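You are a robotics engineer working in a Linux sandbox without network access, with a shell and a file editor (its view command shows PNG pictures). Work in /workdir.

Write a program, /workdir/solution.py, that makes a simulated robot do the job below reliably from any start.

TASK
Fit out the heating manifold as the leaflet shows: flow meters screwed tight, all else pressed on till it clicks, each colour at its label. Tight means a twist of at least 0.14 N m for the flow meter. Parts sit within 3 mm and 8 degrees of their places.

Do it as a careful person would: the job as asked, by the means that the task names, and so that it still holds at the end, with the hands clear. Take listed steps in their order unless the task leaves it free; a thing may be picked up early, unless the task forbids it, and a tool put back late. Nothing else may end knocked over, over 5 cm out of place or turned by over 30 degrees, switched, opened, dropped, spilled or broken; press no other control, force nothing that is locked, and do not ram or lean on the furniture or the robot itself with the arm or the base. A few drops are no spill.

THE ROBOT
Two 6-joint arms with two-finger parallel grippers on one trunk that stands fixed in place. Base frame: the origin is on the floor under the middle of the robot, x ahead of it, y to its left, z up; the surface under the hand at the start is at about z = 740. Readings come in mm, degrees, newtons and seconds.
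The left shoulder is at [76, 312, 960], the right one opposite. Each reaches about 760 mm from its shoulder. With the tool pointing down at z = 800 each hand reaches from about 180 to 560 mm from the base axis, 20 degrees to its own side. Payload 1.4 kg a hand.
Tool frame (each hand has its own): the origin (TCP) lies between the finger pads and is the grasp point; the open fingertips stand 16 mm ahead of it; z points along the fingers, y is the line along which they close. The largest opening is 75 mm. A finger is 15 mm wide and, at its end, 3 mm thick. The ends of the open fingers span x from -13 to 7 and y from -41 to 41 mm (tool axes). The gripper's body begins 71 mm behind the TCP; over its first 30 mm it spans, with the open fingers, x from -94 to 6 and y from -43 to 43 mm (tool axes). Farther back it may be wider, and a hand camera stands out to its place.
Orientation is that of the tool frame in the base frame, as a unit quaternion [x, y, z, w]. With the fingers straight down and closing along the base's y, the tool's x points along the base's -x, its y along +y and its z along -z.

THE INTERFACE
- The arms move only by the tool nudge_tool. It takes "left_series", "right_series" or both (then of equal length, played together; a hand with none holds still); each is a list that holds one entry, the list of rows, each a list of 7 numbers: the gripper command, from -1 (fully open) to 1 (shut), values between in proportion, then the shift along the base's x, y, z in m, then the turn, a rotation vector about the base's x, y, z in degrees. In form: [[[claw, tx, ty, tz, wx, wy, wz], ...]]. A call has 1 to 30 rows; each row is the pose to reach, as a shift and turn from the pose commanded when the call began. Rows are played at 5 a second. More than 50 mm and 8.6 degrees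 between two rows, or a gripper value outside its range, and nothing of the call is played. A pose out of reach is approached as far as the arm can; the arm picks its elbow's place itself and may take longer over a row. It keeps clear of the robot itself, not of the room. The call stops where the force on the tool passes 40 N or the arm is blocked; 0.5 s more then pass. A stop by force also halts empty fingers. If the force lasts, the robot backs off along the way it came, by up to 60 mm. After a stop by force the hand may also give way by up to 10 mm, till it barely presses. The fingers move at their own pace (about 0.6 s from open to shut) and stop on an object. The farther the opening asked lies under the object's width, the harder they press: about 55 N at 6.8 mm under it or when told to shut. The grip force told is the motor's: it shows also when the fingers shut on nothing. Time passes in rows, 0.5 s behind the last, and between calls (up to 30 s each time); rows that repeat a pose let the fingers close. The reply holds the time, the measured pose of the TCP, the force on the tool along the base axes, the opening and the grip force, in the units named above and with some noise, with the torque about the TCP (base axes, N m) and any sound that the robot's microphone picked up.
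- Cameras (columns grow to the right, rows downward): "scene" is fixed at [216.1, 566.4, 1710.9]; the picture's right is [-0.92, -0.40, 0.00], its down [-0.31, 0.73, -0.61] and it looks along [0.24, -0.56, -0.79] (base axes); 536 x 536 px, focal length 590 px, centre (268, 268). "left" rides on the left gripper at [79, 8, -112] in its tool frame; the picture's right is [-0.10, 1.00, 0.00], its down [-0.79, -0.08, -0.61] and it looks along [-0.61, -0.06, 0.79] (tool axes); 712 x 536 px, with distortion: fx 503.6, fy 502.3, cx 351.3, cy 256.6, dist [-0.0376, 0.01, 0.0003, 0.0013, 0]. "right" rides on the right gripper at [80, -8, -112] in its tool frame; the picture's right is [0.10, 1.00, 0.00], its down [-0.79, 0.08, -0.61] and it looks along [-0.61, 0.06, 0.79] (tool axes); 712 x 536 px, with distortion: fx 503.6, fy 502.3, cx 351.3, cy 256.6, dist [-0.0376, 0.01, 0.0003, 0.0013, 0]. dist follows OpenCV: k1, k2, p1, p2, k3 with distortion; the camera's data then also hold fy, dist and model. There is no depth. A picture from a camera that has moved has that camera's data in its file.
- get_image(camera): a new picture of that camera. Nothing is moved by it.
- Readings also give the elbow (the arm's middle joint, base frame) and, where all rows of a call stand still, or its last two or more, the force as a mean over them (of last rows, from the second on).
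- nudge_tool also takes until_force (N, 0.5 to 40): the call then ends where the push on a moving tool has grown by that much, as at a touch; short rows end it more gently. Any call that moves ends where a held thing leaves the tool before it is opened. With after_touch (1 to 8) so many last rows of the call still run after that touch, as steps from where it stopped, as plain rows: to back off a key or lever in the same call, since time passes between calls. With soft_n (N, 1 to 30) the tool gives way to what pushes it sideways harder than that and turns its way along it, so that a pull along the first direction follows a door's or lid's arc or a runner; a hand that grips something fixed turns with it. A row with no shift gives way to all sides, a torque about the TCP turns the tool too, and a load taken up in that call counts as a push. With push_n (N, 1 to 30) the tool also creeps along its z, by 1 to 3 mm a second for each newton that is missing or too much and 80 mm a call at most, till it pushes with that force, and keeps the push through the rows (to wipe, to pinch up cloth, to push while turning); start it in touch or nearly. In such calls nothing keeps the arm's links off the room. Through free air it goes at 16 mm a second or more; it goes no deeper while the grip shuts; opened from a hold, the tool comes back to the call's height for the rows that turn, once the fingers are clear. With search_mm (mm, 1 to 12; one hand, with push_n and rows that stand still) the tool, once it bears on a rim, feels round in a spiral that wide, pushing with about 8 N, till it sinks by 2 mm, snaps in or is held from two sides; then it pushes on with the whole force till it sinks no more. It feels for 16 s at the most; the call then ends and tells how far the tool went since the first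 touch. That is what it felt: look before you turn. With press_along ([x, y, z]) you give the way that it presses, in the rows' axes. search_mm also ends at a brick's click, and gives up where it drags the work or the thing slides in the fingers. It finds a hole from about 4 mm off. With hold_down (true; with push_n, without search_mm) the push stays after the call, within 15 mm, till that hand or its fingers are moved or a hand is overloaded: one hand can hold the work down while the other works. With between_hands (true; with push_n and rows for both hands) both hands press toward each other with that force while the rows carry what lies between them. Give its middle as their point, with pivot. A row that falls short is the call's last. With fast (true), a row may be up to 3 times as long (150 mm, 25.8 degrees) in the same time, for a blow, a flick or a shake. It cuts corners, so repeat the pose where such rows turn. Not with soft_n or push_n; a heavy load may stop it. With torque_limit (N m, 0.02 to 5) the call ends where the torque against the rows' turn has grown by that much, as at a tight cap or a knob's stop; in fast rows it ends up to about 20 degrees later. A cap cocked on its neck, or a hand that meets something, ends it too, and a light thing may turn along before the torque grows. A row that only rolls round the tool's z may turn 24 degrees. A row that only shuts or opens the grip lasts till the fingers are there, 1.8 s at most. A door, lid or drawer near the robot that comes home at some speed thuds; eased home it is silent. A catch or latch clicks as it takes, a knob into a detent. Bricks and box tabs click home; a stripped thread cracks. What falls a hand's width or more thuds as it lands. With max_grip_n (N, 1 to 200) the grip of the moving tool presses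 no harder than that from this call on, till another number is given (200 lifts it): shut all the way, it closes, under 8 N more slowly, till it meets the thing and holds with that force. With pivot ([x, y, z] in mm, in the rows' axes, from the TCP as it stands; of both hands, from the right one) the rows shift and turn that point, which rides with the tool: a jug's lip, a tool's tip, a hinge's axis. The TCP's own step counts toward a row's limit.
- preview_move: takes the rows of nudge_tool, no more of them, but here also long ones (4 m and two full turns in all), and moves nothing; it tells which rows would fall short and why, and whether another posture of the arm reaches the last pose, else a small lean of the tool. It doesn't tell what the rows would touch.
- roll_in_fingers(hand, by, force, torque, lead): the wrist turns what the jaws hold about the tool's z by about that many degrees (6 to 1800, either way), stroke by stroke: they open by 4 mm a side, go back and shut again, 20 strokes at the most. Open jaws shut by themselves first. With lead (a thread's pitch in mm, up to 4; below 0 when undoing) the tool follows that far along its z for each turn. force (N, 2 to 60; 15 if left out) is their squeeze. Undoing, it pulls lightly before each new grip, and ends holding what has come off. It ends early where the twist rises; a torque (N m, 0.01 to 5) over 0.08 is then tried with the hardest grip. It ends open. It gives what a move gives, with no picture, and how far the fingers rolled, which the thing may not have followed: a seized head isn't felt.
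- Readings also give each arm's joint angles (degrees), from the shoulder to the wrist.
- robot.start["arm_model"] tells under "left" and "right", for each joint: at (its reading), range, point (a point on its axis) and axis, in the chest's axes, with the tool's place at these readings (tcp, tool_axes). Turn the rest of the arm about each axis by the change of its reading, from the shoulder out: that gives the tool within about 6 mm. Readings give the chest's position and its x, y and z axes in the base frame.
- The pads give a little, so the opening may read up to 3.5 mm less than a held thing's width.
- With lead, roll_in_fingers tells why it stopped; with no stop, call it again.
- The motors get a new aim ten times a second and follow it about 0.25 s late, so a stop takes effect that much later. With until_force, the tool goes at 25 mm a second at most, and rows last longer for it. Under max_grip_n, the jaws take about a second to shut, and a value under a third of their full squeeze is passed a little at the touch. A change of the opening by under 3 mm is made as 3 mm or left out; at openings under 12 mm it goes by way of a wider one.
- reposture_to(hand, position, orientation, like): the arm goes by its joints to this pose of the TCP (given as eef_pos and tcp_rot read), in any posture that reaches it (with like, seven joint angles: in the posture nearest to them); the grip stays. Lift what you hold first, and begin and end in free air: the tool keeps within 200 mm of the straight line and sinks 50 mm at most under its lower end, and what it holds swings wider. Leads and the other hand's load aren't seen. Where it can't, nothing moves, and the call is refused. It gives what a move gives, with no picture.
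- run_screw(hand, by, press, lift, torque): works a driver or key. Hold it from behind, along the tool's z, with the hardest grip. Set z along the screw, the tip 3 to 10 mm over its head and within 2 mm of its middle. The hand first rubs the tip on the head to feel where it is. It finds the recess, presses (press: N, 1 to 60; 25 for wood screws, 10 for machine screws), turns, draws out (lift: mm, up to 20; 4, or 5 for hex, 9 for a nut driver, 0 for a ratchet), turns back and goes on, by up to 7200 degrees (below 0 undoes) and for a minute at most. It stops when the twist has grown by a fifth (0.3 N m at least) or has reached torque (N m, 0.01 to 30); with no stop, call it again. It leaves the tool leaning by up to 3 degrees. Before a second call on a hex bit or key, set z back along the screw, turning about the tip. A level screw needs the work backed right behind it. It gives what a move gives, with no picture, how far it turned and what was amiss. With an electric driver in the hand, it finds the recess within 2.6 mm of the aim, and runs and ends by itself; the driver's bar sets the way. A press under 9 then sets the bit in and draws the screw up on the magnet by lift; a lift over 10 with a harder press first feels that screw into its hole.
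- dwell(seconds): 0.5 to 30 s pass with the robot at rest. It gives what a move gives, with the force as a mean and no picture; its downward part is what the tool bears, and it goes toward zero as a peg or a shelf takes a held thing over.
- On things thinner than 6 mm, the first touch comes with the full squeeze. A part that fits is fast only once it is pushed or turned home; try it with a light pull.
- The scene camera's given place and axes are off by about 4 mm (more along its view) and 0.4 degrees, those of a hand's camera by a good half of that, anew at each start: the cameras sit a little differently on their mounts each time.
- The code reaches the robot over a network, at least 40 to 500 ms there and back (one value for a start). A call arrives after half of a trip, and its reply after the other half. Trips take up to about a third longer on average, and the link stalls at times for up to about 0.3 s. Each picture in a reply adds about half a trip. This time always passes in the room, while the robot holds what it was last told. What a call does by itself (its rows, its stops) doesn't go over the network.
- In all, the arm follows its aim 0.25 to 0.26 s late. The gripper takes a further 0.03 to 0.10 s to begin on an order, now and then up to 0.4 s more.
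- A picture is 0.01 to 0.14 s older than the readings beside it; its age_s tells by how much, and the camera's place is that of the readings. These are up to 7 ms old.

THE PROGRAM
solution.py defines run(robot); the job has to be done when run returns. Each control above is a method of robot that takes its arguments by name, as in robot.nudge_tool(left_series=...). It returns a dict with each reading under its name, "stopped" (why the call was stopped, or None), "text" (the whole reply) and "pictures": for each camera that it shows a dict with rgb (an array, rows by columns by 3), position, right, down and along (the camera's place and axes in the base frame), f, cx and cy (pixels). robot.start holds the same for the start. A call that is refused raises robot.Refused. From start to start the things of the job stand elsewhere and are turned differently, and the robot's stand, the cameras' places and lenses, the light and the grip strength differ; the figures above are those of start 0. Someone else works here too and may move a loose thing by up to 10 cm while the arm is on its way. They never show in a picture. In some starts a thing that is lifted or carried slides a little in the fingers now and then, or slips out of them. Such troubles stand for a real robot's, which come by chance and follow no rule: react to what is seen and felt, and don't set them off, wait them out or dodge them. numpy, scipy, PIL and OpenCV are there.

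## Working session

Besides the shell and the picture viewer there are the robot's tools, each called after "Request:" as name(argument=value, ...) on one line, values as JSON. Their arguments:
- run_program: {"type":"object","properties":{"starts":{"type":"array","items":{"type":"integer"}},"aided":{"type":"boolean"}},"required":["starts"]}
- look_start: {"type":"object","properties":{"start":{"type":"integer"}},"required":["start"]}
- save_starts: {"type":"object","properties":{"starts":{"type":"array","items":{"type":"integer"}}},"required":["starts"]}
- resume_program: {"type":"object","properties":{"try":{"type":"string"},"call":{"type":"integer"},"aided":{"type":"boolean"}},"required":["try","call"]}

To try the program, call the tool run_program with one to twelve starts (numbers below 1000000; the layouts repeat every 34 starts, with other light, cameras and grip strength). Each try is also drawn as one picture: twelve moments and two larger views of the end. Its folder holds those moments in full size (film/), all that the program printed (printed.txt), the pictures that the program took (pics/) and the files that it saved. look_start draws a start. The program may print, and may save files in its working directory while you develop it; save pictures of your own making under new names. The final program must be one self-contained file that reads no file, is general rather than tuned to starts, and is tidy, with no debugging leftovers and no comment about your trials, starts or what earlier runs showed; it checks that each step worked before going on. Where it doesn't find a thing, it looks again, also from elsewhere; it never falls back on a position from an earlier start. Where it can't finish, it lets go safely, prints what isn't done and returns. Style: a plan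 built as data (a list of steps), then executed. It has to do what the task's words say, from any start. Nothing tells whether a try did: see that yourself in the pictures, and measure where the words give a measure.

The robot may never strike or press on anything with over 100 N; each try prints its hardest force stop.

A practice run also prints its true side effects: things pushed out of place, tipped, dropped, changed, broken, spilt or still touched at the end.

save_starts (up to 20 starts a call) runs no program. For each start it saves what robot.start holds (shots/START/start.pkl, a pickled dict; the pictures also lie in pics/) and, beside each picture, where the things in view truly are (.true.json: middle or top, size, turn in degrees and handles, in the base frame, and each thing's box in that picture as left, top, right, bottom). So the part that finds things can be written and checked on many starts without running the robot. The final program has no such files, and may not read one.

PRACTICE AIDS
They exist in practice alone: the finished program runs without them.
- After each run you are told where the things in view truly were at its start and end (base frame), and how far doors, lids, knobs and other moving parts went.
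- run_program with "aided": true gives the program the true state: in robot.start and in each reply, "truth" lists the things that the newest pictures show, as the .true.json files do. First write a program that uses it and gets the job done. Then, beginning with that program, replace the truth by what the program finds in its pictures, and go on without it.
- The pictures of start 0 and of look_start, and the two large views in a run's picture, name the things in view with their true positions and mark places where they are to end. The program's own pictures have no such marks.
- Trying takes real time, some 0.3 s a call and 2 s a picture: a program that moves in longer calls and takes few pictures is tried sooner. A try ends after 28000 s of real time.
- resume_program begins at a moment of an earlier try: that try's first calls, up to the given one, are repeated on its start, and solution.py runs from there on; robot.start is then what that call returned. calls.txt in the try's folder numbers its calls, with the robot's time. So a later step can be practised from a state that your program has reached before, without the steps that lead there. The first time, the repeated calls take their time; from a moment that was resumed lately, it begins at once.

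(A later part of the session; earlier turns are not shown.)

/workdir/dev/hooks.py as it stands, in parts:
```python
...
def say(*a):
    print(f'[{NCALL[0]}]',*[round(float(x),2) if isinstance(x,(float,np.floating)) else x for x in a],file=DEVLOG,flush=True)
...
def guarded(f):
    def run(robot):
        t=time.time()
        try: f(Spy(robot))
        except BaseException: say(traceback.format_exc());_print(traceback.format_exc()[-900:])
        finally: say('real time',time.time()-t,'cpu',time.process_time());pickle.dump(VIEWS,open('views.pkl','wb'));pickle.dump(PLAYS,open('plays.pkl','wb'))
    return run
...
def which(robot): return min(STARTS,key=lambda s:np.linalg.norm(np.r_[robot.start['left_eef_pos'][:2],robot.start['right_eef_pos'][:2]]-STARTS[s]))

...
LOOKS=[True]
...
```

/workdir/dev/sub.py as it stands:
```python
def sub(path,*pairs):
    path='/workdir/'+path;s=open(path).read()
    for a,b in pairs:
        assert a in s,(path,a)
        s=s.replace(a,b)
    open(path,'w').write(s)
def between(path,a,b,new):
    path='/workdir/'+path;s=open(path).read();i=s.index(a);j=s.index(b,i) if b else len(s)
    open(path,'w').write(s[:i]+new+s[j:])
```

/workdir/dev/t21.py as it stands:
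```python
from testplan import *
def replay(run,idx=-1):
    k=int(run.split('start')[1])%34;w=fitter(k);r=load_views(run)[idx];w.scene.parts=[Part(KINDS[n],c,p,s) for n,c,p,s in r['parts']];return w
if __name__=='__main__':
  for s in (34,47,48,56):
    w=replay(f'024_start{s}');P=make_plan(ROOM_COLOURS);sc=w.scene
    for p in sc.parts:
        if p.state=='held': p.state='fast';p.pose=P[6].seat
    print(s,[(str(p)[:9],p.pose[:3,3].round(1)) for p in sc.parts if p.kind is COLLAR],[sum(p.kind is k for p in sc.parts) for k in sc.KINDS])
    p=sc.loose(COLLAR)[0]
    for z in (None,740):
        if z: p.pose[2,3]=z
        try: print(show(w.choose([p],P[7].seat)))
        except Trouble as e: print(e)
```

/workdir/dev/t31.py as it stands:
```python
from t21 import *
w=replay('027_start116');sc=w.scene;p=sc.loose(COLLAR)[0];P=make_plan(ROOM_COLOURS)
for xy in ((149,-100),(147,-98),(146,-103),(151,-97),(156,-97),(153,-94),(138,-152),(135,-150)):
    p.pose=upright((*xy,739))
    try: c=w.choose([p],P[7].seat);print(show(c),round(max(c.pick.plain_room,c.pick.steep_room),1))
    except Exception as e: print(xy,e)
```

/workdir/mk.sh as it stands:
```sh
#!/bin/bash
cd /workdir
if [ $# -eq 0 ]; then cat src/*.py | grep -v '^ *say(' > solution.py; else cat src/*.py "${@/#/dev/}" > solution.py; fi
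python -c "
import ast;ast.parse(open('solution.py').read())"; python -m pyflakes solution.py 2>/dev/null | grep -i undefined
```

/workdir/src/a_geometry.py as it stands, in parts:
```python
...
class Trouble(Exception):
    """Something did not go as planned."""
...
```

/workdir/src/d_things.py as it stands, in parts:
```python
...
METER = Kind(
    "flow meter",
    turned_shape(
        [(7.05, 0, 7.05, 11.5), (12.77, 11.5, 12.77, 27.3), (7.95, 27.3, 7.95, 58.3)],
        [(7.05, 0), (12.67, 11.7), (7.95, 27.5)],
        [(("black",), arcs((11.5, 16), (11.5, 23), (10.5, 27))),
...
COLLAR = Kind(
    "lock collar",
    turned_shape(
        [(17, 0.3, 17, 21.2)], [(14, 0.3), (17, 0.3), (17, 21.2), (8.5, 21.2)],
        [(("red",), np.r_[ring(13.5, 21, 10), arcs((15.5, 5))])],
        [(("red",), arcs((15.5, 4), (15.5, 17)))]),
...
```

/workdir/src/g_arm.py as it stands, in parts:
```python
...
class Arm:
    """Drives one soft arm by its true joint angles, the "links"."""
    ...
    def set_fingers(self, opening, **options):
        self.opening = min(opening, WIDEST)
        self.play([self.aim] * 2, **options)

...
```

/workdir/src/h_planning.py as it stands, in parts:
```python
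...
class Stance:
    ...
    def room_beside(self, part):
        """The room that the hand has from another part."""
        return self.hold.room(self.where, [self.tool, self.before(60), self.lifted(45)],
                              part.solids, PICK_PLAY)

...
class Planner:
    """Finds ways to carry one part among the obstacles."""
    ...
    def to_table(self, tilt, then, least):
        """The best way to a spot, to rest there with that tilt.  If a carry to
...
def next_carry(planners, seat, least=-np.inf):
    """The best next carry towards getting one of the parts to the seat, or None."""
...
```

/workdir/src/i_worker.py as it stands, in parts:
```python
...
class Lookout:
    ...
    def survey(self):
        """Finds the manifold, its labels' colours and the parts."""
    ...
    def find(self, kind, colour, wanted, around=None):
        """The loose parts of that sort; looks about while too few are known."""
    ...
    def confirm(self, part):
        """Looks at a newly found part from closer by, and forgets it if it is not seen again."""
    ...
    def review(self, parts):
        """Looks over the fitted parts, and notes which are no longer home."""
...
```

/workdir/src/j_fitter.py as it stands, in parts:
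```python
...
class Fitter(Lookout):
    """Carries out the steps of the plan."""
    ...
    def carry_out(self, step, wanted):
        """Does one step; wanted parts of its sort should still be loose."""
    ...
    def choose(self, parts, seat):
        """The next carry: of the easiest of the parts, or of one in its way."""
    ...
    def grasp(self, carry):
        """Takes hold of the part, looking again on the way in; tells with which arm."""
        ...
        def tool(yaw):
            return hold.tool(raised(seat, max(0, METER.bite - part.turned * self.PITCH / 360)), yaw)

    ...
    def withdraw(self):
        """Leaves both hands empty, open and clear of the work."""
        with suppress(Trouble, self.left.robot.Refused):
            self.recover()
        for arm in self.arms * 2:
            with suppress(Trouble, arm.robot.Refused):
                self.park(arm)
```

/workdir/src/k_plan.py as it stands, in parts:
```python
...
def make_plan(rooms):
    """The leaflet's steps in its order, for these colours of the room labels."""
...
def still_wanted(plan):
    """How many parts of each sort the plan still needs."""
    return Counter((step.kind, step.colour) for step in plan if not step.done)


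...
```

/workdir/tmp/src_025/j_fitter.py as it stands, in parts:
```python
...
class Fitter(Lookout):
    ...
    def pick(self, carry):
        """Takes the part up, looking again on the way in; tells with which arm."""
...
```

```bash
cd /workdir/dev && python - <<'E'
from sub import *
between('src/j_fitter.py','    def choose(self','    def grasp(self','''    def choose(self, parts, seat):
        """The next carry: of the easiest of the parts, or of one in its way.
        Where there is no other way, the soft arm may graze something."""
        def planner(part, ignored=(), graze=0):
            obstacles = self.scene.obstacles(part, *ignored) + (0, 0, 0, graze)
            return Planner(self.arms, part, obstacles, self.shunned)

        parts = [p for p in parts if p.tilt == 0] or parts[:1]
        carry = next_carry([planner(part) for part in parts], seat)
        if carry is None or carry.worth < -32:
            loose = [p for p in self.scene.parts if p.state == "loose"]
            wished = next_carry([planner(part, loose) for part in parts], seat,
                                carry.worth + 6 if carry else -np.inf)
            if wished:
                blocker = min((p for p in loose if p is not wished.part),
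                              key=lambda p: wished.pick.room_beside(p))
                carry = planner(blocker).to_table(blocker.tilt, None, -np.inf) or carry
        for graze in (2, 4):
            carry = carry or next_carry([planner(part, (), graze) for part in parts], seat)
        if carry is None:
            self.confirm(parts[0])
            raise Trouble("no hand can get at the part")
        return carry

''')
E
sed -i 's/((149,-100),(147,-98).*:$/((146,-103),(144,-100),(144,-106),(140,-100),(130,-120),(150,-60)):/' t31.py; python t31.py
```

```text
lock collar [ 146.00 -103.00  739.00] t0 r g33/13 lean 38 38>15 steep w -27.9 to [-50.00 -82.50] t0 1.2
lock collar [ 144.00 -100.00  739.00] t0 r g33/17 lean 34 -0>15 w -30.8 to [-50.00 -82.50] t0 1.9
lock collar [ 144.00 -106.00  739.00] t0 r g33/17 lean 34 -0>15 steep w -29.6 to [-50.00 -82.50] t0 1.9
lock collar [ 140.00 -100.00  739.00] t0 r g33/17 lean 34 -0>15 steep w -19.7 to [-50.00 -82.50] t0 5.8
lock collar [ 130.00 -120.00  739.00] t0 r g33/13 lean 34 -0>15 steep w -21.7 to [-50.00 -82.50] t0 1.1
lock collar [150.00 -60.00 739.00] t0 r g33/17 lean 50 60>45 steep w -36.5 to [-185.00   70.00] t0 3.0
```

```bash
cd /workdir/dev && cat exp12.py drops.py | head -90; grep -l "left the tool" ../runs/*/dev.txt; grep -h -B4 -A1 "thud" ../runs/02[12]*/dev.txt ../runs/01*/dev.txt| cut -c1-150 | head -40
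```

```text
def main(robot):
    k=which(robot);w=Fitter(robot);w.survey();rng=np.random.default_rng(k);sc=w.scene;LOOKS[0]=False
    spots=[(-200,170),(-190,60),(-200,-40),(-270,110),(-270,10)]
    jobs=[(GAUGE,1),(METER,1),(VENT,1),(COLLAR,1),(HANDLE,1),(GAUGE,0),(METER,0),(METER,0),(VENT,0),(HEAD,0),(HANDLE,0),(COLLAR,0),(HEAD,0)]
    for kind,high in jobs:
        P=[p for p in sc.parts if p.kind is kind and p.state=='loose']
        if not P: continue
        p=P[rng.integers(len(P))]
        try:
            c=Planner(w.arms,p,sc.obstacles(p)).to_table(0,None,-np.inf)
            if not c: continue
            w.carry=c;arm=w.pick(c)
            if high:
                s=np.r_[spots.pop(0),TABLE+85];yaw=arm.bearing(s)+rng.uniform(-50,50)
                for lean in (c.pick.hold.lean+rng.choice([-35,35]),c.pick.hold.lean+20,c.pick.hold.lean):
                    t=pose(s,hand_axes(yaw,lean))
                    if arm.links_for(raised(t,40)) is not None and lean<60: break
                w.travel(arm,t)
            at=arm.tool[:3,3];arm.set_fingers(arm.grip.width+12);arm.play([arm.aim]*8)
        except Trouble as e:
            say('TROUBLE',e);arm=next((a for a in w.arms if a.held),None)
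            if not arm: continue
            at=arm.tool[:3,3];arm.set_fingers(arm.grip.width+12)
        sc.parts.remove(p);arm.held=None;n=len(VIEWS)
        for swing,lean in ((0,14),(45,4),(-45,4)): w.look_at(arm,(*at[:2],TABLE+20),swing,lean,300)
        T=[t for t in robot.truth or [] if t['name']==TN[kind]];b=apply(inverse(arm.calibration.base),at)
        t=min(T,key=lambda t:np.linalg.norm(t['centre'][:2]-b[:2]),default=None)
        say('DROP',kind.name,high,'views',n,len(VIEWS)-1,'moved',t and (t['centre'][:2]-b[:2]).round(),t and (t['tilt'],t['yaw'],t['foot_top_z']))
    for arm in w.arms: w.park(arm)
run=guarded(main)
from common import *
import re
def drops():
    for s in (35,40,45,46):
        run=f'022_start{s}';V=load_views(run)
        for l in open(f'/workdir/runs/{run}/dev.txt'):
            m=re.search(r'DROP (.*) (\d) views (\d+) (\d+)',l)
            if m: yield s,KINDS[m[1]],int(m[2]),[V[i] for i in range(int(m[3]),int(m[4])+1)],int(m[3])
def target(r):
    c=r['pose'][:3,3];d=r['tool'][:3,:3]@spin(1,-21)[:,2];return c+d*(TABLE+20-c[2])/d[2]
if __name__=='__main__':
  want=sys.argv[1].split(',')
  sheet([label(crop(view_of(R[1]),[],target(R[1]),125,250)[:190],f'{s} {k.name} {h} {n+1}') for s,k,h,R,n in sorted(drops(),key=lambda d:d[1].name) if any(w in k.name for w in want)],6)
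../runs/015_start1/dev.txt
../runs/020_start0/dev.txt
../runs/022_start35/dev.txt
../runs/027_start115/dev.txt
[91] pick 36 air vent [-0.1 -0.2  0.3  0.0  0.0  0.0] 0.89 
[94] at [-2.8 -1.7 -2.3 -0.1  0.5 -0.3] F [-0.9  0.0  0.5] T [1 2 1] gap 45.1 grip 0.0 t 197.9
[95] shut [-2.8 -1.4 -2.2 -0.1  0.5 -0.2] F [-2.4  0.3  0.8] T [ 0  3 -1] gap 30.7 grip 53.7 t 199.3
[97] held 37 [ 0.6 -0.2 -0.2  0.4 -0.7  0.0] 0.65 89 tilt 0.62 
[98]    >> heard: thud / stopped in row 9 (left hand): the held thing left the tool; the commanded pose is now the measured one
[98] TROUBLE the left arm was stopped: stopped in row 9 (left hand): the held thing left the tool; the commanded pose is now the measured one
--
[134] shut [-1.9  2.0  1.1 -0.4 -0.1  0.1] F [-2.2  0.9  0.7] T [-2  6 -2] gap 54.6 grip 54.2 t 284.7
[136] held 49 [ 0.1 -0.7  0.7 -0.4  0.7 -0.9] 0.64 130 tilt 1.76 
[137]    >> right hand out of reach, approached as far as the arm can: row 27 (row 27: the arm would meet the robot's body; short by 14.0 mm and 0.0 d
[138] TROUBLE the right arm was stopped: out of reach
[139]    >> heard: thud
[145] DROP wing handle 1 views 50 52 moved [118.0  48.0] (90, 30.0, [740.0, 755.0])
--
[80]    >> left hand out of reach, approached as far as the arm can: row 5 (row 5: the arm can't take that pose from this posture; short by 13.0 mm an
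[80] eased [ 38.6 -22.2  81.0  -5.7  -9.8] F [-0.1 -0.4  1.4] T [-2  0  2] gap 38.4 grip 56.2
[81] view 31 held [-1.8 -0.8  0.1  0.5  0.5 -0.0] 0.16 96 tilt 11.92 {'centre': [537.0, 36.0, 924.0], 'yaw': -114.0, 'tilt': 16, 'foot_top_z': [906.0,
[82]    >> left hand out of reach, approached as far as the arm can: row 1 (row 1: the arm can't take that pose from this posture; short by 21.0 mm an
[83]    >> heard: thud, thud
[83] open [ 45.3 -25.7 100.8  -6.5 -11.8] F [-0.8  0.2  0.0] T [-2  0  0] gap 49.3 grip 0.1
```

```bash
cd /workdir && cat > dev/exp14.py <<'E'

LOOKS[0]=False
DROP=[None];_follow=Arm.follow
def follow(s,path,rest=2):
    if DROP[0] is not None and s.held and sys._getframe(1).f_code.co_name=='travel':
        n,DROP[0]=DROP[0],None
        if n: _follow(s,path[:n])
        s.set_fingers(s.grip.width+12);s.set_fingers(0);say('TROUBLE DROPPED',s.held,s.tool[:3,3].round())
        raise Trouble('dropped')
    return _follow(s,path,rest)
Arm.follow=follow
def main(robot):
    k=which(robot);w=Fitter(robot);w.survey();rng=np.random.default_rng(k+SEED);plan=make_plan(w.scene.rooms)
    for sort,count in still_wanted(plan).items(): w.find(*sort,count)
    for i in STEPS:
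        st=plan[i];DROP[0]=int(rng.integers(0,8))
        if st.kind is COLLAR and not plan[i-4].done: continue
        try: w.carry_out(st,still_wanted(plan)[st.kind,st.colour]);say('DONE',st)
        except Trouble as e: say('TROUBLE',e)
    w.review([s.part for s in plan if s.done and s.kind is not METER]);w.withdraw()
SEED=0;STEPS=[0,4,11,13,15,17]
run=guarded(main)
E
./mk.sh hooks.py exp14.py
```

```text
(no output)
```

Request:
run_program(starts=[0,1,2,3])

```text
start 0: the program ran to its end; ended at 1442 s after 583 calls; force stops 0; side effects: none; picture: runs/028_start0/film.png
truly, at the start (base frame, mm): flow meter middle [422.0, 259.0, 777.0], turned -80.0 degrees; flow meter middle [483.0, 270.0, 777.0], turned -80.0 degrees; flow meter middle [544.0, 280.0, 777.0], turned -80.0 degrees; flow meter middle [606.0, 291.0, 777.0], turned -80.0 degrees; lock collar middle [400.0, -180.0, 750.0], turned -90.0 degrees; lock collar middle [424.0, -331.0, 750.0], turned -72.0 degrees; lock collar middle [683.0, -230.0, 750.0], turned -86.0 degrees; lock collar middle [538.0, -306.0, 750.0], turned -100.0 degrees; valve head middle [583.0, -385.0, 766.0], turned -91.0 degrees; valve head middle [334.0, -349.0, 766.0], turned -51.0 degrees; valve head middle [752.0, -348.0, 766.0], turned -75.0 degrees; valve head middle [515.0, -382.0, 766.0], turned -92.0 degrees; pipe thermometer middle [412.0, 319.0, 759.0], turned -80.0 degrees; pipe thermometer middle [473.0, 329.0, 759.0], turned -80.0 degrees; wing handle middle [464.0, -430.0, 752.0], turned -82.0 degrees; wing handle middle [513.0, -481.0, 752.0], turned -79.0 degrees
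truly, at the end (base frame, mm): flow meter middle [462.0, 131.0, 752.0], turned 140.0 degrees; flow meter middle [483.0, 270.0, 777.0], turned -80.0 degrees; flow meter middle [485.0, 5.0, 834.0], turned -111.0 degrees; flow meter middle [605.0, 291.0, 777.0], turned -80.0 degrees; lock collar middle [485.0, 5.0, 824.0], turned -74.0 degrees; lock collar middle [487.0, -269.0, 750.0], turned -61.0 degrees; lock collar middle [683.0, -230.0, 750.0], turned -86.0 degrees; lock collar middle [538.0, -306.0, 750.0], turned -100.0 degrees; valve head middle [583.0, -385.0, 766.0], turned -91.0 degrees; valve head middle [321.0, -347.0, 766.0], turned -47.0 degrees; valve head middle [752.0, -348.0, 766.0], turned -75.0 degrees; valve head middle [585.0, -160.0, 864.0], turned 16.0 degrees; pipe thermometer middle [485.0, 65.0, 817.0], turned -91.0 degrees; pipe thermometer middle [472.0, 329.0, 759.0], turned -80.0 degrees; wing handle middle [485.0, 125.0, 818.0], turned 90.0 degrees; wing handle middle [513.0, -481.0, 752.0], turned -79.0 degrees

start 1: the program ran to its end; ended at 3058 s after 892 calls; force stops 0; side effects: none; picture: runs/028_start1/film.png
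truly, at the start (base frame, mm): flow meter middle [393.0, 236.0, 777.0], turned -85.0 degrees; flow meter middle [455.0, 242.0, 777.0], turned -85.0 degrees; flow meter middle [516.0, 248.0, 777.0], turned -85.0 degrees; flow meter middle [578.0, 253.0, 777.0], turned -85.0 degrees; lock collar middle [292.0, -206.0, 750.0], turned -122.0 degrees; lock collar middle [500.0, -304.0, 750.0], turned -64.0 degrees; lock collar middle [586.0, -301.0, 750.0], turned -104.0 degrees; lock collar middle [641.0, -330.0, 750.0], turned -93.0 degrees; valve head middle [574.0, -386.0, 766.0], turned -78.0 degrees; valve head middle [378.0, -403.0, 766.0], turned -102.0 degrees; valve head middle [688.0, -400.0, 766.0], turned -60.0 degrees; valve head middle [496.0, -374.0, 766.0], turned -66.0 degrees; pipe thermometer middle [387.0, 296.0, 759.0], turned -85.0 degrees; pipe thermometer middle [449.0, 302.0, 759.0], turned -85.0 degrees; wing handle middle [471.0, -465.0, 752.0], turned -79.0 degrees; wing handle middle [574.0, -483.0, 752.0], turned -123.0 degrees
truly, at the end (base frame, mm): flow meter middle [392.0, 236.0, 777.0], turned -85.0 degrees; flow meter middle [416.0, 260.0, 770.0], turned -115.0 degrees; flow meter middle [485.0, 5.0, 834.0], turned -115.0 degrees; flow meter middle [578.0, 253.0, 777.0], turned -85.0 degrees; lock collar middle [272.0, -288.0, 750.0], turned -120.0 degrees; lock collar middle [579.0, -336.0, 757.0], turned -125.0 degrees; lock collar middle [589.0, -299.0, 750.0], turned -102.0 degrees; lock collar middle [485.0, 5.0, 824.0], turned -56.0 degrees; valve head middle [574.0, -386.0, 766.0], turned -78.0 degrees; valve head middle [378.0, -403.0, 766.0], turned -102.0 degrees; valve head middle [688.0, -400.0, 766.0], turned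 -60.0 degrees; valve head middle [585.0, -160.0, 864.0], turned 54.0 degrees; pipe thermometer middle [485.0, 65.0, 816.0], turned -90.0 degrees; pipe thermometer middle [449.0, 302.0, 759.0], turned -85.0 degrees; wing handle middle [485.0, 125.0, 818.0], turned 90.0 degrees; wing handle middle [574.0, -483.0, 752.0], turned -123.0 degrees

start 2: the program ran to its end; ended at 1346 s after 519 calls; force stops 0; side effects: none; picture: runs/028_start2/film.png
truly, at the start (base frame, mm): flow meter middle [377.0, 252.0, 777.0], turned -84.0 degrees; flow meter middle [439.0, 259.0, 777.0], turned -84.0 degrees; flow meter middle [500.0, 266.0, 777.0], turned -84.0 degrees; flow meter middle [562.0, 273.0, 777.0], turned -84.0 degrees; lock collar middle [315.0, -196.0, 750.0], turned -87.0 degrees; lock collar middle [493.0, -316.0, 750.0], turned -84.0 degrees; lock collar middle [558.0, -288.0, 750.0], turned -111.0 degrees; lock collar middle [658.0, -349.0, 750.0], turned -91.0 degrees; valve head middle [572.0, -374.0, 766.0], turned -72.0 degrees; valve head middle [373.0, -260.0, 766.0], turned -85.0 degrees; valve head middle [735.0, -393.0, 766.0], turned -102.0 degrees; valve head middle [414.0, -370.0, 766.0], turned -112.0 degrees; pipe thermometer middle [370.0, 311.0, 759.0], turned -84.0 degrees; pipe thermometer middle [432.0, 318.0, 759.0], turned -84.0 degrees; wing handle middle [487.0, -397.0, 752.0], turned -99.0 degrees; wing handle middle [602.0, -468.0, 752.0], turned -127.0 degrees
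truly, at the end (base frame, mm): flow meter middle [414.0, 152.0, 752.0], turned 135.0 degrees; flow meter middle [485.0, 5.0, 834.0], turned -106.0 degrees; flow meter middle [500.0, 266.0, 777.0], turned -83.0 degrees; flow meter middle [562.0, 273.0, 777.0], turned -83.0 degrees; lock collar middle [485.0, 5.0, 824.0], turned -85.0 degrees; lock collar middle [493.0, -316.0, 750.0], turned -84.0 degrees; lock collar middle [558.0, -288.0, 750.0], turned -111.0 degrees; lock collar middle [658.0, -349.0, 750.0], turned -91.0 degrees; valve head middle [572.0, -374.0, 766.0], turned -72.0 degrees; valve head middle [373.0, -260.0, 766.0], turned -85.0 degrees; valve head middle [735.0, -393.0, 766.0], turned -102.0 degrees; valve head middle [585.0, -160.0, 864.0], turned -138.0 degrees; pipe thermometer middle [485.0, 65.0, 817.0], turned -90.0 degrees; pipe thermometer middle [432.0, 318.0, 759.0], turned -83.0 degrees; wing handle middle [485.0, 125.0, 818.0], turned 90.0 degrees; wing handle middle [602.0, -468.0, 752.0], turned -127.0 degrees

start 3: the program ran to its end; ended at 1296 s after 500 calls; force stops 0; side effects: none; picture: runs/028_start3/film.png
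truly, at the start (base frame, mm): flow meter middle [343.0, 224.0, 777.0], turned -73.0 degrees; flow meter middle [402.0, 241.0, 777.0], turned -73.0 degrees; flow meter middle [462.0, 259.0, 777.0], turned -73.0 degrees; flow meter middle [521.0, 277.0, 777.0], turned -73.0 degrees; lock collar middle [344.0, -223.0, 750.0], turned -90.0 degrees; lock collar middle [449.0, -305.0, 750.0], turned -82.0 degrees; lock collar middle [547.0, -298.0, 750.0], turned -78.0 degrees; lock collar middle [715.0, -264.0, 750.0], turned -101.0 degrees; valve head middle [562.0, -397.0, 766.0], turned -81.0 degrees; valve head middle [417.0, -398.0, 766.0], turned -109.0 degrees; valve head middle [703.0, -358.0, 766.0], turned -87.0 degrees; valve head middle [488.0, -367.0, 766.0], turned -77.0 degrees; pipe thermometer middle [326.0, 281.0, 759.0], turned -73.0 degrees; pipe thermometer middle [385.0, 299.0, 759.0], turned -73.0 degrees; wing handle middle [501.0, -478.0, 752.0], turned -79.0 degrees; wing handle middle [614.0, -465.0, 752.0], turned -73.0 degrees
truly, at the end (base frame, mm): flow meter middle [397.0, 124.0, 752.0], turned 118.0 degrees; flow meter middle [402.0, 242.0, 777.0], turned -74.0 degrees; flow meter middle [485.0, 5.0, 834.0], turned -114.0 degrees; flow meter middle [521.0, 277.0, 777.0], turned -74.0 degrees; lock collar middle [485.0, 5.0, 824.0], turned -67.0 degrees; lock collar middle [373.0, -326.0, 750.0], turned -81.0 degrees; lock collar middle [547.0, -298.0, 750.0], turned -78.0 degrees; lock collar middle [715.0, -264.0, 750.0], turned -101.0 degrees; valve head middle [562.0, -397.0, 766.0], turned -81.0 degrees; valve head middle [399.0, -408.0, 766.0], turned -117.0 degrees; valve head middle [703.0, -358.0, 766.0], turned -87.0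 degrees; valve head middle [457.0, -378.0, 761.0], turned -63.0 degrees; pipe thermometer middle [485.0, 65.0, 817.0], turned -86.0 degrees; pipe thermometer middle [385.0, 299.0, 759.0], turned -74.0 degrees; wing handle middle [485.0, 125.0, 818.0], turned 90.0 degrees; wing handle middle [614.0, -465.0, 752.0], turned -73.0 degrees
```

```bash
cd /workdir && ls && wc -l src/*.py && cat mk.sh && python dev/sum.py 028 2>&1 | cut -c1-200 | head -120
```

```text
anchor.py
ba.py
build.sh
dev
dev.txt
errfit.py
errfit2.py
exp1.py
fitman.py
kin.py
layouts.py
mk.sh
montage.py
ortho.py
pics
runs
sfm.py
shots
solution.py
src
start0
tmp
  177 src/a_geometry.py
   79 src/b_chain.py
  278 src/c_vision.py
  218 src/d_things.py
   75 src/e_calibration.py
  269 src/f_scene.py
  232 src/g_arm.py
  299 src/h_planning.py
  153 src/i_worker.py
  294 src/j_fitter.py
   67 src/k_plan.py
 2141 total
#!/bin/bash
cd /workdir
if [ $# -eq 0 ]; then cat src/*.py | grep -v '^ *say(' > solution.py; else cat src/*.py "${@/#/dev/}" > solution.py; fi
python -c "
import ast;ast.parse(open('solution.py').read())"; python -m pyflakes solution.py 2>/dev/null | grep -i undefined
028_start0 me(c2) co(c2) he(c5) ga(c2) ha(c2)(k4@479)(p2) ve(c2)(p2)
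  [92] >> heard: thud
  [93] TROUBLE DROPPED flow meter [-90.0 306.0 886.0]
  [93] flow meter: dropped
  [205] >> heard: thud
  [206] TROUBLE DROPPED lock collar [ -98.0 -238.0  868.0]
  [206] lock collar: dropped
  [255] orange valve head: the right arm was stopped: stopped in row 5 (right hand): the held thing left the tool; the
  [279] orange valve head: the right arm was stopped: stopped in row 11 (right hand): the held thing left the tool; th
  [374] TROUBLE DROPPED red thermometer [-121.0  396.0  851.0]
  [374] red thermometer: dropped
  [426] TROUBLE DROPPED red wing handle [ -77.0 -366.0  834.0]
  [426] red wing handle: dropped
  [475] >> heard: snap / stopped in row 10 (right hand): the arm was blocked; the commanded pose is now the measured one
  [498] TROUBLE DROPPED air vent [ 47.0 428.0 820.0]
  [498] air vent: dropped
  [562] >> stopped in row 14 (left hand): the arm was blocked; the commanded pose is now the measured one
  [564] >> heard: snap / stopped in row 12 (left hand): the arm was blocked; the commanded pose is now the measured one
  [581] REVIEW [] 3
028_start1 me(c2) co(c7) he(c3) ga(c6)(p2) ha(c5) ve(c2)
  [96] TROUBLE DROPPED flow meter [-82.0 320.0 865.0]
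  [96] flow meter: dropped
  [201] lock collar: the part is not where it was
  [215] >> heard: thud
  [216] TROUBLE DROPPED lock collar [ -19.0 -225.0  862.0]
  [216] lock collar: dropped
  [226] lock collar: the part is not where it was
  [316] lock collar: the right arm was stopped: out of reach
  [363] >> heard: thud
  [364] TROUBLE DROPPED orange valve head [ -31.0 -284.0  899.0]
  [364] orange valve head: dropped
  [434] TROUBLE DROPPED red thermometer [-100.0  319.0  886.0]
  [434] red thermometer: dropped
  [467] red thermometer: the right arm was stopped: out of reach
  [552] TROUBLE DROPPED red wing handle [ -67.0 -388.0  793.0]
  [552] red wing handle: dropped
  [563] red wing handle: the part has to be taken in another way
  [633] TROUBLE DROPPED air vent [-35.0 386.0 840.0]
  [633] air vent: dropped
  [873] >> heard: snap / stopped in row 14 (left hand): the arm was blocked; the commanded pose is now the measured one
  [890] REVIEW [] 3
028_start2 me(c2) co(c3) he(c4) ga(c2) ha(c3) ve(c2)
  [93] TROUBLE DROPPED flow meter [-134.0  307.0  889.0]
  [93] flow meter: dropped
  [192] lock collar: the part is not where it was
  [207] TROUBLE DROPPED lock collar [-220.0 -120.0  833.0]
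  [207] lock collar: dropped
  [253] TROUBLE DROPPED orange valve head [-123.0 -293.0  818.0]
  [253] orange valve head: dropped
  [350] TROUBLE DROPPED red thermometer [-161.0  391.0  852.0]
  [350] red thermometer: dropped
  [399] TROUBLE DROPPED red wing handle [ -44.0 -322.0  848.0]
  [399] red wing handle: dropped
  [461] >> heard: thud
  [462] TROUBLE DROPPED air vent [  9.0 410.0 920.0]
  [462] air vent: dropped
  [500] >> heard: snap / stopped in row 13 (left hand): the arm was blocked; the commanded pose is now the measured one
  [517] REVIEW [] 3
028_start3 me(c2) co(c3)(p2) ga(c10) ha(c2) ve(c2)
  [92] >> heard: thud
  [93] TROUBLE DROPPED flow meter [-166.0  280.0  893.0]
  [93] flow meter: dropped
  [197] lock collar: the part is not where it was
  [223] TROUBLE DROPPED lock collar [-190.0 -148.0  798.0]
  [223] lock collar: dropped
  [268] TROUBLE DROPPED orange valve head [ -50.0 -289.0  834.0]
  [268] orange valve head: dropped
  [278] orange valve head: the part is not where it was
  [332] TROUBLE gave up trying to press on the orange valve head at circuit 4
  [349] TROUBLE DROPPED red thermometer [-207.0  359.0  832.0]
  [349] red thermometer: dropped
  [398] TROUBLE DROPPED red wing handle [ -33.0 -396.0  811.0]
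  [398] red wing handle: dropped
  [447] >> heard: thud
  [448] TROUBLE DROPPED air vent [-83.0 377.0 910.0]
  [448] air vent: dropped
  [488] >> heard: snap / stopped in row 13 (left hand): the arm was blocked; the commanded pose is now the measured one
  [498] REVIEW [] 2
```

```bash
cd /workdir && cat src/j_fitter.py
```

```text
# ------------------------------------------------------------------ fitting

class Fitter(Lookout):
    """Carries out the steps of the plan."""

    FORCES = (25, 31, 37)   # for a part to click, tried in turn
    PITCH = 1.6             # of a flow meter's thread
    TIGHT = 0.27            # the leaflet's twist, and the wrist's friction on top
    # Where to try for a socket, ahead of and beside its seen place.
    PECKS = [(0, 0), (0, 0), (1.5, 0), (-1.5, 0), (3, 0), (-3, 0), (0, 1.3), (0, -1.3),
             (2, 1.3), (-2, -1.3), (2, -1.3), (-2, 1.3)]

    def __init__(self, robot):
        super().__init__(robot)
        self.carry = None       # the one that is under way
        self.stance = None      # the end of it that the hand is working at
        self.shunned = []       # the tool poses at which there was trouble
        self.last_seen = None   # where the part in hand, or next to be, was last

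    def carry_out(self, step, wanted):
        """Does one step; wanted parts of its sort should still be loose."""
        self.shunned = []
        self.last_seen = step.part and step.seat[:3, 3]
        for _ in range(8):
            try:
                self.recover()
                if step.part not in self.scene.parts:
                    self.mount(step, wanted)
                if step.part.state == "seated":
                    (self.tighten if step.fastening == "screw in" else self.press_again)(step)
                return
            except Trouble as trouble:
                print(f"Trying to {step}: {trouble}.")
                say("TROUBLE", step, trouble)
                if self.stance:
                    self.shunned.append(self.stance.tool)
                    self.stance = None
        raise Trouble(f"gave up trying to {step}")

    def recover(self):
        """Gets both hands empty and off the things."""
        for arm in self.arms:
            if arm.held and not arm.grips(arm.grip.width):
                self.scene.parts.remove(arm.held)
                self.last_seen, arm.held, self.shunned = arm.tool[:3, 3], None, []
                arm.set_fingers(arm.grip.width + PICK_PLAY)
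            if arm.held:
                self.put_aside(arm)

    def mount(self, step, wanted):
        """Brings a part to the step's seat, by way of the table if need be."""
        for _ in range(8):
            if self.last_seen is not None and np.linalg.norm(self.last_seen - step.seat[:3, 3]) < 90:
                self.look_into(step)
            parts = self.find(step.kind, step.colour, wanted, self.last_seen)
            if not parts:
                raise Trouble("no such part is to be found")
            self.carry = carry = self.choose(parts, step.seat)
            say("CARRY", step, show(carry))
            arm = self.grasp(carry)
            arm.slide(self.stance.lifted(35), 8)
            self.inspect(arm, arm.look())
            self.stance = carry.place
            if carry.place.where is not step.seat:
                self.set_down(arm, carry.place.where)
                continue
            self.release(arm, self.insert(arm, step))
            step.part, carry.part.pose, self.stance = carry.part, step.seat, None
            return
        raise Trouble("no hand can bring the part to its place")

    def look_into(self, step):
        """Takes stock of a part that has been left loose in the step's socket."""
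        kind, arm = step.kind, self.nearer_arm(step.seat[1, 3])
        self.last_seen = step.seat[:3, 3] + (-140, 0, 0)
        view = self.look_at(arm, step.seat[:3, 3], 0, 14, 230)
        if view:
            self.register(arm, view)
            others = self.scene.solids(*self.scene.loose(kind, step.colour))
            seen = [self.scene.examine(view, kind, raised(step.seat, high), others, known=True)
                    for high in (0, kind.bite, kind.rim)]
            seen = [part for part in seen if part and part.colour == step.colour]
            self.scene.parts += sorted(seen, key=lambda part: part.clearness)[-1:]

    def choose(self, parts, seat):
        """The next carry: of the easiest of the parts, or of one in its way.
        Where there is no other way, the soft arm may graze something."""
        def planner(part, ignored=(), graze=0):
            obstacles = self.scene.obstacles(part, *ignored) + (0, 0, 0, graze)
            return Planner(self.arms, part, obstacles, self.shunned)

        parts = [p for p in parts if p.tilt == 0] or parts[:1]
        carry = next_carry([planner(part) for part in parts], seat)
        if carry is None or carry.worth < -32:
            loose = [p for p in self.scene.parts if p.state == "loose"]
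            wished = next_carry([planner(part, loose) for part in parts], seat,
                                carry.worth + 6 if carry else -np.inf)
            if wished:
                blocker = min((p for p in loose if p is not wished.part),
                              key=lambda p: wished.pick.room_beside(p))
                carry = planner(blocker).to_table(blocker.tilt, None, -np.inf) or carry
        for graze in (2, 4):
            carry = carry or next_carry([planner(part, (), graze) for part in parts], seat)
        if carry is None:
            self.confirm(parts[0])
            raise Trouble("no hand can get at the part")
        return carry

    def grasp(self, carry):
        """Takes hold of the part, looking again on the way in; tells with which arm."""
        part, stance, hold = carry.part, carry.pick, carry.pick.hold
        arm = hold.arm
        arm.opening, arm.grip = min(hold.grip.width + PICK_PLAY, WIDEST), hold.grip
        self.stance, self.last_seen = stance, part.middle
        self.travel(arm, stance.before(60))
        for back in (25, 0):
            view = arm.look()
            seen = self.scene.examine(view, part.kind, part.pose, self.scene.solids(part), known=True)
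            say("pick", len(VIEWS) - 1, part, seen and step_between(part.pose, seen.pose), seen and seen.clearness, note(view, part.kind, seen))
            if seen and seen.colour == part.colour:
                turned = np.linalg.norm(step_between(part.pose, seen.pose)[3:])
                part.pose = seen.pose
                self.stance = stance = Stance(hold, part.pose, stance.turn, stance.obstacles)
                if turned > 20 or stance.worth == -np.inf:
                    raise Trouble("the part has to be taken in another way")
            elif back:
                self.scene.parts.remove(part)
                self.scene.take_stock(view)
                self.stance = None
                raise Trouble("the part is not where it was")
            arm.slide(raised(stance.before(back), 4), 8)
        arm.close_in(hold.point, apply(stance.tool, hold.point), 1.5)
        say("at", step_between(arm.tool, stance.tool), ft(arm))
        if np.linalg.norm(apply(arm.tool, hold.point) - apply(stance.tool, hold.point)) > 7:
            arm.slide(stance.before(60))
            self.confirm(part)
            raise Trouble("the hand does not get down to the part")
        arm.set_fingers(0, max_grip_n=hold.grip.force)
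        say("shut", step_between(arm.tool, stance.tool), ft(arm))
        if not arm.grips(hold.grip.width):
            arm.set_fingers(hold.grip.width + PICK_PLAY)
            arm.slide(stance.before(60))
            raise Trouble("the fingers missed the part")
        arm.held, part.state = part, "held"
        arm.in_hand = inverse(arm.tool) @ part.pose @ upright(
            (0, 0, 0), stance.turn - carry.place.turn)
        arm.in_hand[1, 3] = 0
        return arm

    def set_down(self, arm, where):
        """Puts the held part on the table."""
        self.travel(arm, arm.tool_for(raised(where, 20)))
        self.inspect(arm, arm.look())
        arm.slide(arm.tool_for(raised(where, 5)), 5)
        off = (arm.part_pose - where)[:3, 3] * (1, 1, 0)
        arm.lower(arm.in_hand[:3, 3], where[:3, 3] + off - 7 * UP)
        say("down", rel(arm, where), ft(arm))
        arm.held.state = "loose"
        self.release(arm, shifted(where, (arm.part_pose - where)[:3, 3] * (1, 1, 0)))

    def put_aside(self, arm):
        """Puts the held part on a free spot, upright if the hold allows it."""
        kind, place, obstacles = arm.held.kind, self.carry.place, self.scene.obstacles()
        for tilt, spot in itertools.product((0, *kind.tilts), free_spots(obstacles)):
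            stances = [Stance(place.hold, upright(spot, yaw) @ kind.resting(tilt),
                              place.turn, obstacles, 0) for yaw in range(0, 360, 15)]
            best = max(stances, key=lambda stance: stance.promise)
            if best.promise > -20 and best.worth > -22:
                return self.set_down(arm, best.where)
        raise Trouble("there is nowhere to put the part down")

    def sight(self, arm, seat):
        """Where the seat is, by a picture that also shows the held part."""
        view = arm.look()
        manifold = self.register(arm, view)
        if arm.held:
            self.inspect(arm, view)
        return seat if manifold is None else manifold @ seat

    def insert(self, arm, step):
        """Gets the held part into its socket, and presses it home if it clicks."""
        kind, part = step.kind, arm.held
        self.travel(arm, arm.tool_for(raised(step.seat, kind.rim + 30)))
        seat = self.sight(arm, step.seat)
        for peck in self.PECKS:
            arm.slide(arm.tool_for(raised(seat, kind.rim + 8)), 5)
            seat = self.sight(arm, step.seat)
            foot = arm.in_hand[:3, 3]
            mouth = seat[:3, 3] + spin(2, heading(arm.tool)) @ (*peck, kind.rim)
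            arm.settle(foot, mouth, 0.8)
            say("over", rel(arm, raised(seat, kind.rim)), ft(arm))
            arm.lower(foot, mouth - 12 * UP)
            depth = mouth[2] - arm.part_pose[2, 3]
            say("landed", rel(arm, raised(seat, kind.rim)), ft(arm))
            say("DEV", devlook(self, arm, step))
            if not arm.grips(arm.grip.width):
                raise Trouble("the part has left the fingers")
            if depth > kind.sink:
                if step.fastening == "screw in":
                    part.state = "seated"
                    return raised(seat, kind.bite)
                if self.press(arm, seat):
                    say("DEV", devlook(self, arm, step))
                    part.state = "fast"
                    return seat
        arm.slide(arm.tool_for(raised(seat, kind.rim + 30)), 5)
        raise Trouble("the part does not go home")

    def press(self, arm, seat):
        """Pushes harder and harder till the part clicks."""
        kind = arm.held.kind
        if kind.rim > 20:
            arm.slide(arm.tool_for(raised(seat, kind.bite)), 4)
            say("slid", rel(arm, seat), ft(arm))
        if arm.part_pose[2, 3] - seat[2, 3] > kind.bite + 8:
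            return False
        for force in self.FORCES:
            stopped = arm.push(arm.tool_for(seat), arm.in_hand[:3, 3], force)
            say("pushed", force, rel(arm, seat), ft(arm), stopped)
            if "snap" in arm.sounds or "click" in arm.sounds:
                return True
        return False

    def press_again(self, step):
        """Presses on a part that has come up from its seat."""
        planner = Planner(self.arms, step.part, self.scene.obstacles(step.part), self.shunned)
        self.carry = planner.carry(step.seat, step.seat, -np.inf)
        if self.carry is None:
            raise Trouble("no hand can get at the part")
        arm = self.grasp(self.carry)
        self.press(arm, self.sight(arm, step.seat))
        self.release(arm, step.seat)
        step.part.state = "fast"

    def release(self, arm, where):
        """Lets the held part go where it stands, and backs off."""
        part = arm.held
        arm.relax()
        arm.held, part.pose = None, where
        arm.set_fingers(arm.grip.width + PLACE_PLAY + 2)
        arm.slide(backed(arm.tool, 55), 7)
        say("DEV", devlook(self, arm, None, part))

    def tighten(self, step):
        """Screws a flow meter in, stroke by stroke.  The fingers squeeze so
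        lightly that they slip on it before its thread can strip."""
        part = step.part
        hold, yaws = best_turning(self.arms, step.seat, self.scene.obstacles(part))
        say("TURN", hold.arm.side, hold.lean, len(yaws), yaws[:1])
        if len(yaws) < 5:
            raise Trouble("no hand has room to turn the meter")
        arm, wide = hold.arm, hold.grip.width + 12
        arm.opening = wide
        self.travel(arm, backed(hold.tool(step.seat, yaws[0]), 50))
        seat = self.sight(arm, step.seat)

        def tool(yaw):
            return hold.tool(raised(seat, max(0, METER.bite - part.turned * self.PITCH / 360)), yaw)

        arm.slide(tool(yaws[0]), 8)
        while part.state != "fast" and part.turned < 2600:
            arm.close_in(hold.point, apply(tool(yaws[0]), hold.point), 2)
            arm.set_fingers(0, max_grip_n=17 + max(0, part.turned - 1200) / 100)
            arm.play([arm.aim] * 2)
            if not arm.grips(hold.grip.width):
                break
            done = 0
            while part.state != "fast" and done < len(yaws) - 1:
                piece = yaws[done + 1:done + (30 if part.turned < 750 else 7)]
                path = [arm.links_for(tool(yaw)) for yaw in piece]
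                twist = arm.twist(path, hold.point)
                done, part.turned = done + len(piece), part.turned + 6 * len(piece)
                say("turn", part.turned, twist, step_between(tool(piece[-1]), arm.tool), ft(arm))
                if twist > self.TIGHT:
                    part.state = "fast"
            arm.relax()
            arm.set_fingers(wide)
            if part.state != "fast":
                arm.follow([arm.links_for(tool(yaw)) for yaw in yaws[done - 1::-1]])
        arm.set_fingers(wide)
        arm.slide(backed(arm.tool, 55), 7)
        say("DEV", devlook(self, arm, step, part))
        if part.state != "fast":
            raise Trouble("the meter does not get tight")

    def withdraw(self):
        """Leaves both hands empty, open and clear of the work."""
        with suppress(Trouble, self.left.robot.Refused):
            self.recover()
        for arm in self.arms * 2:
            with suppress(Trouble, arm.robot.Refused):
                self.park(arm)
```

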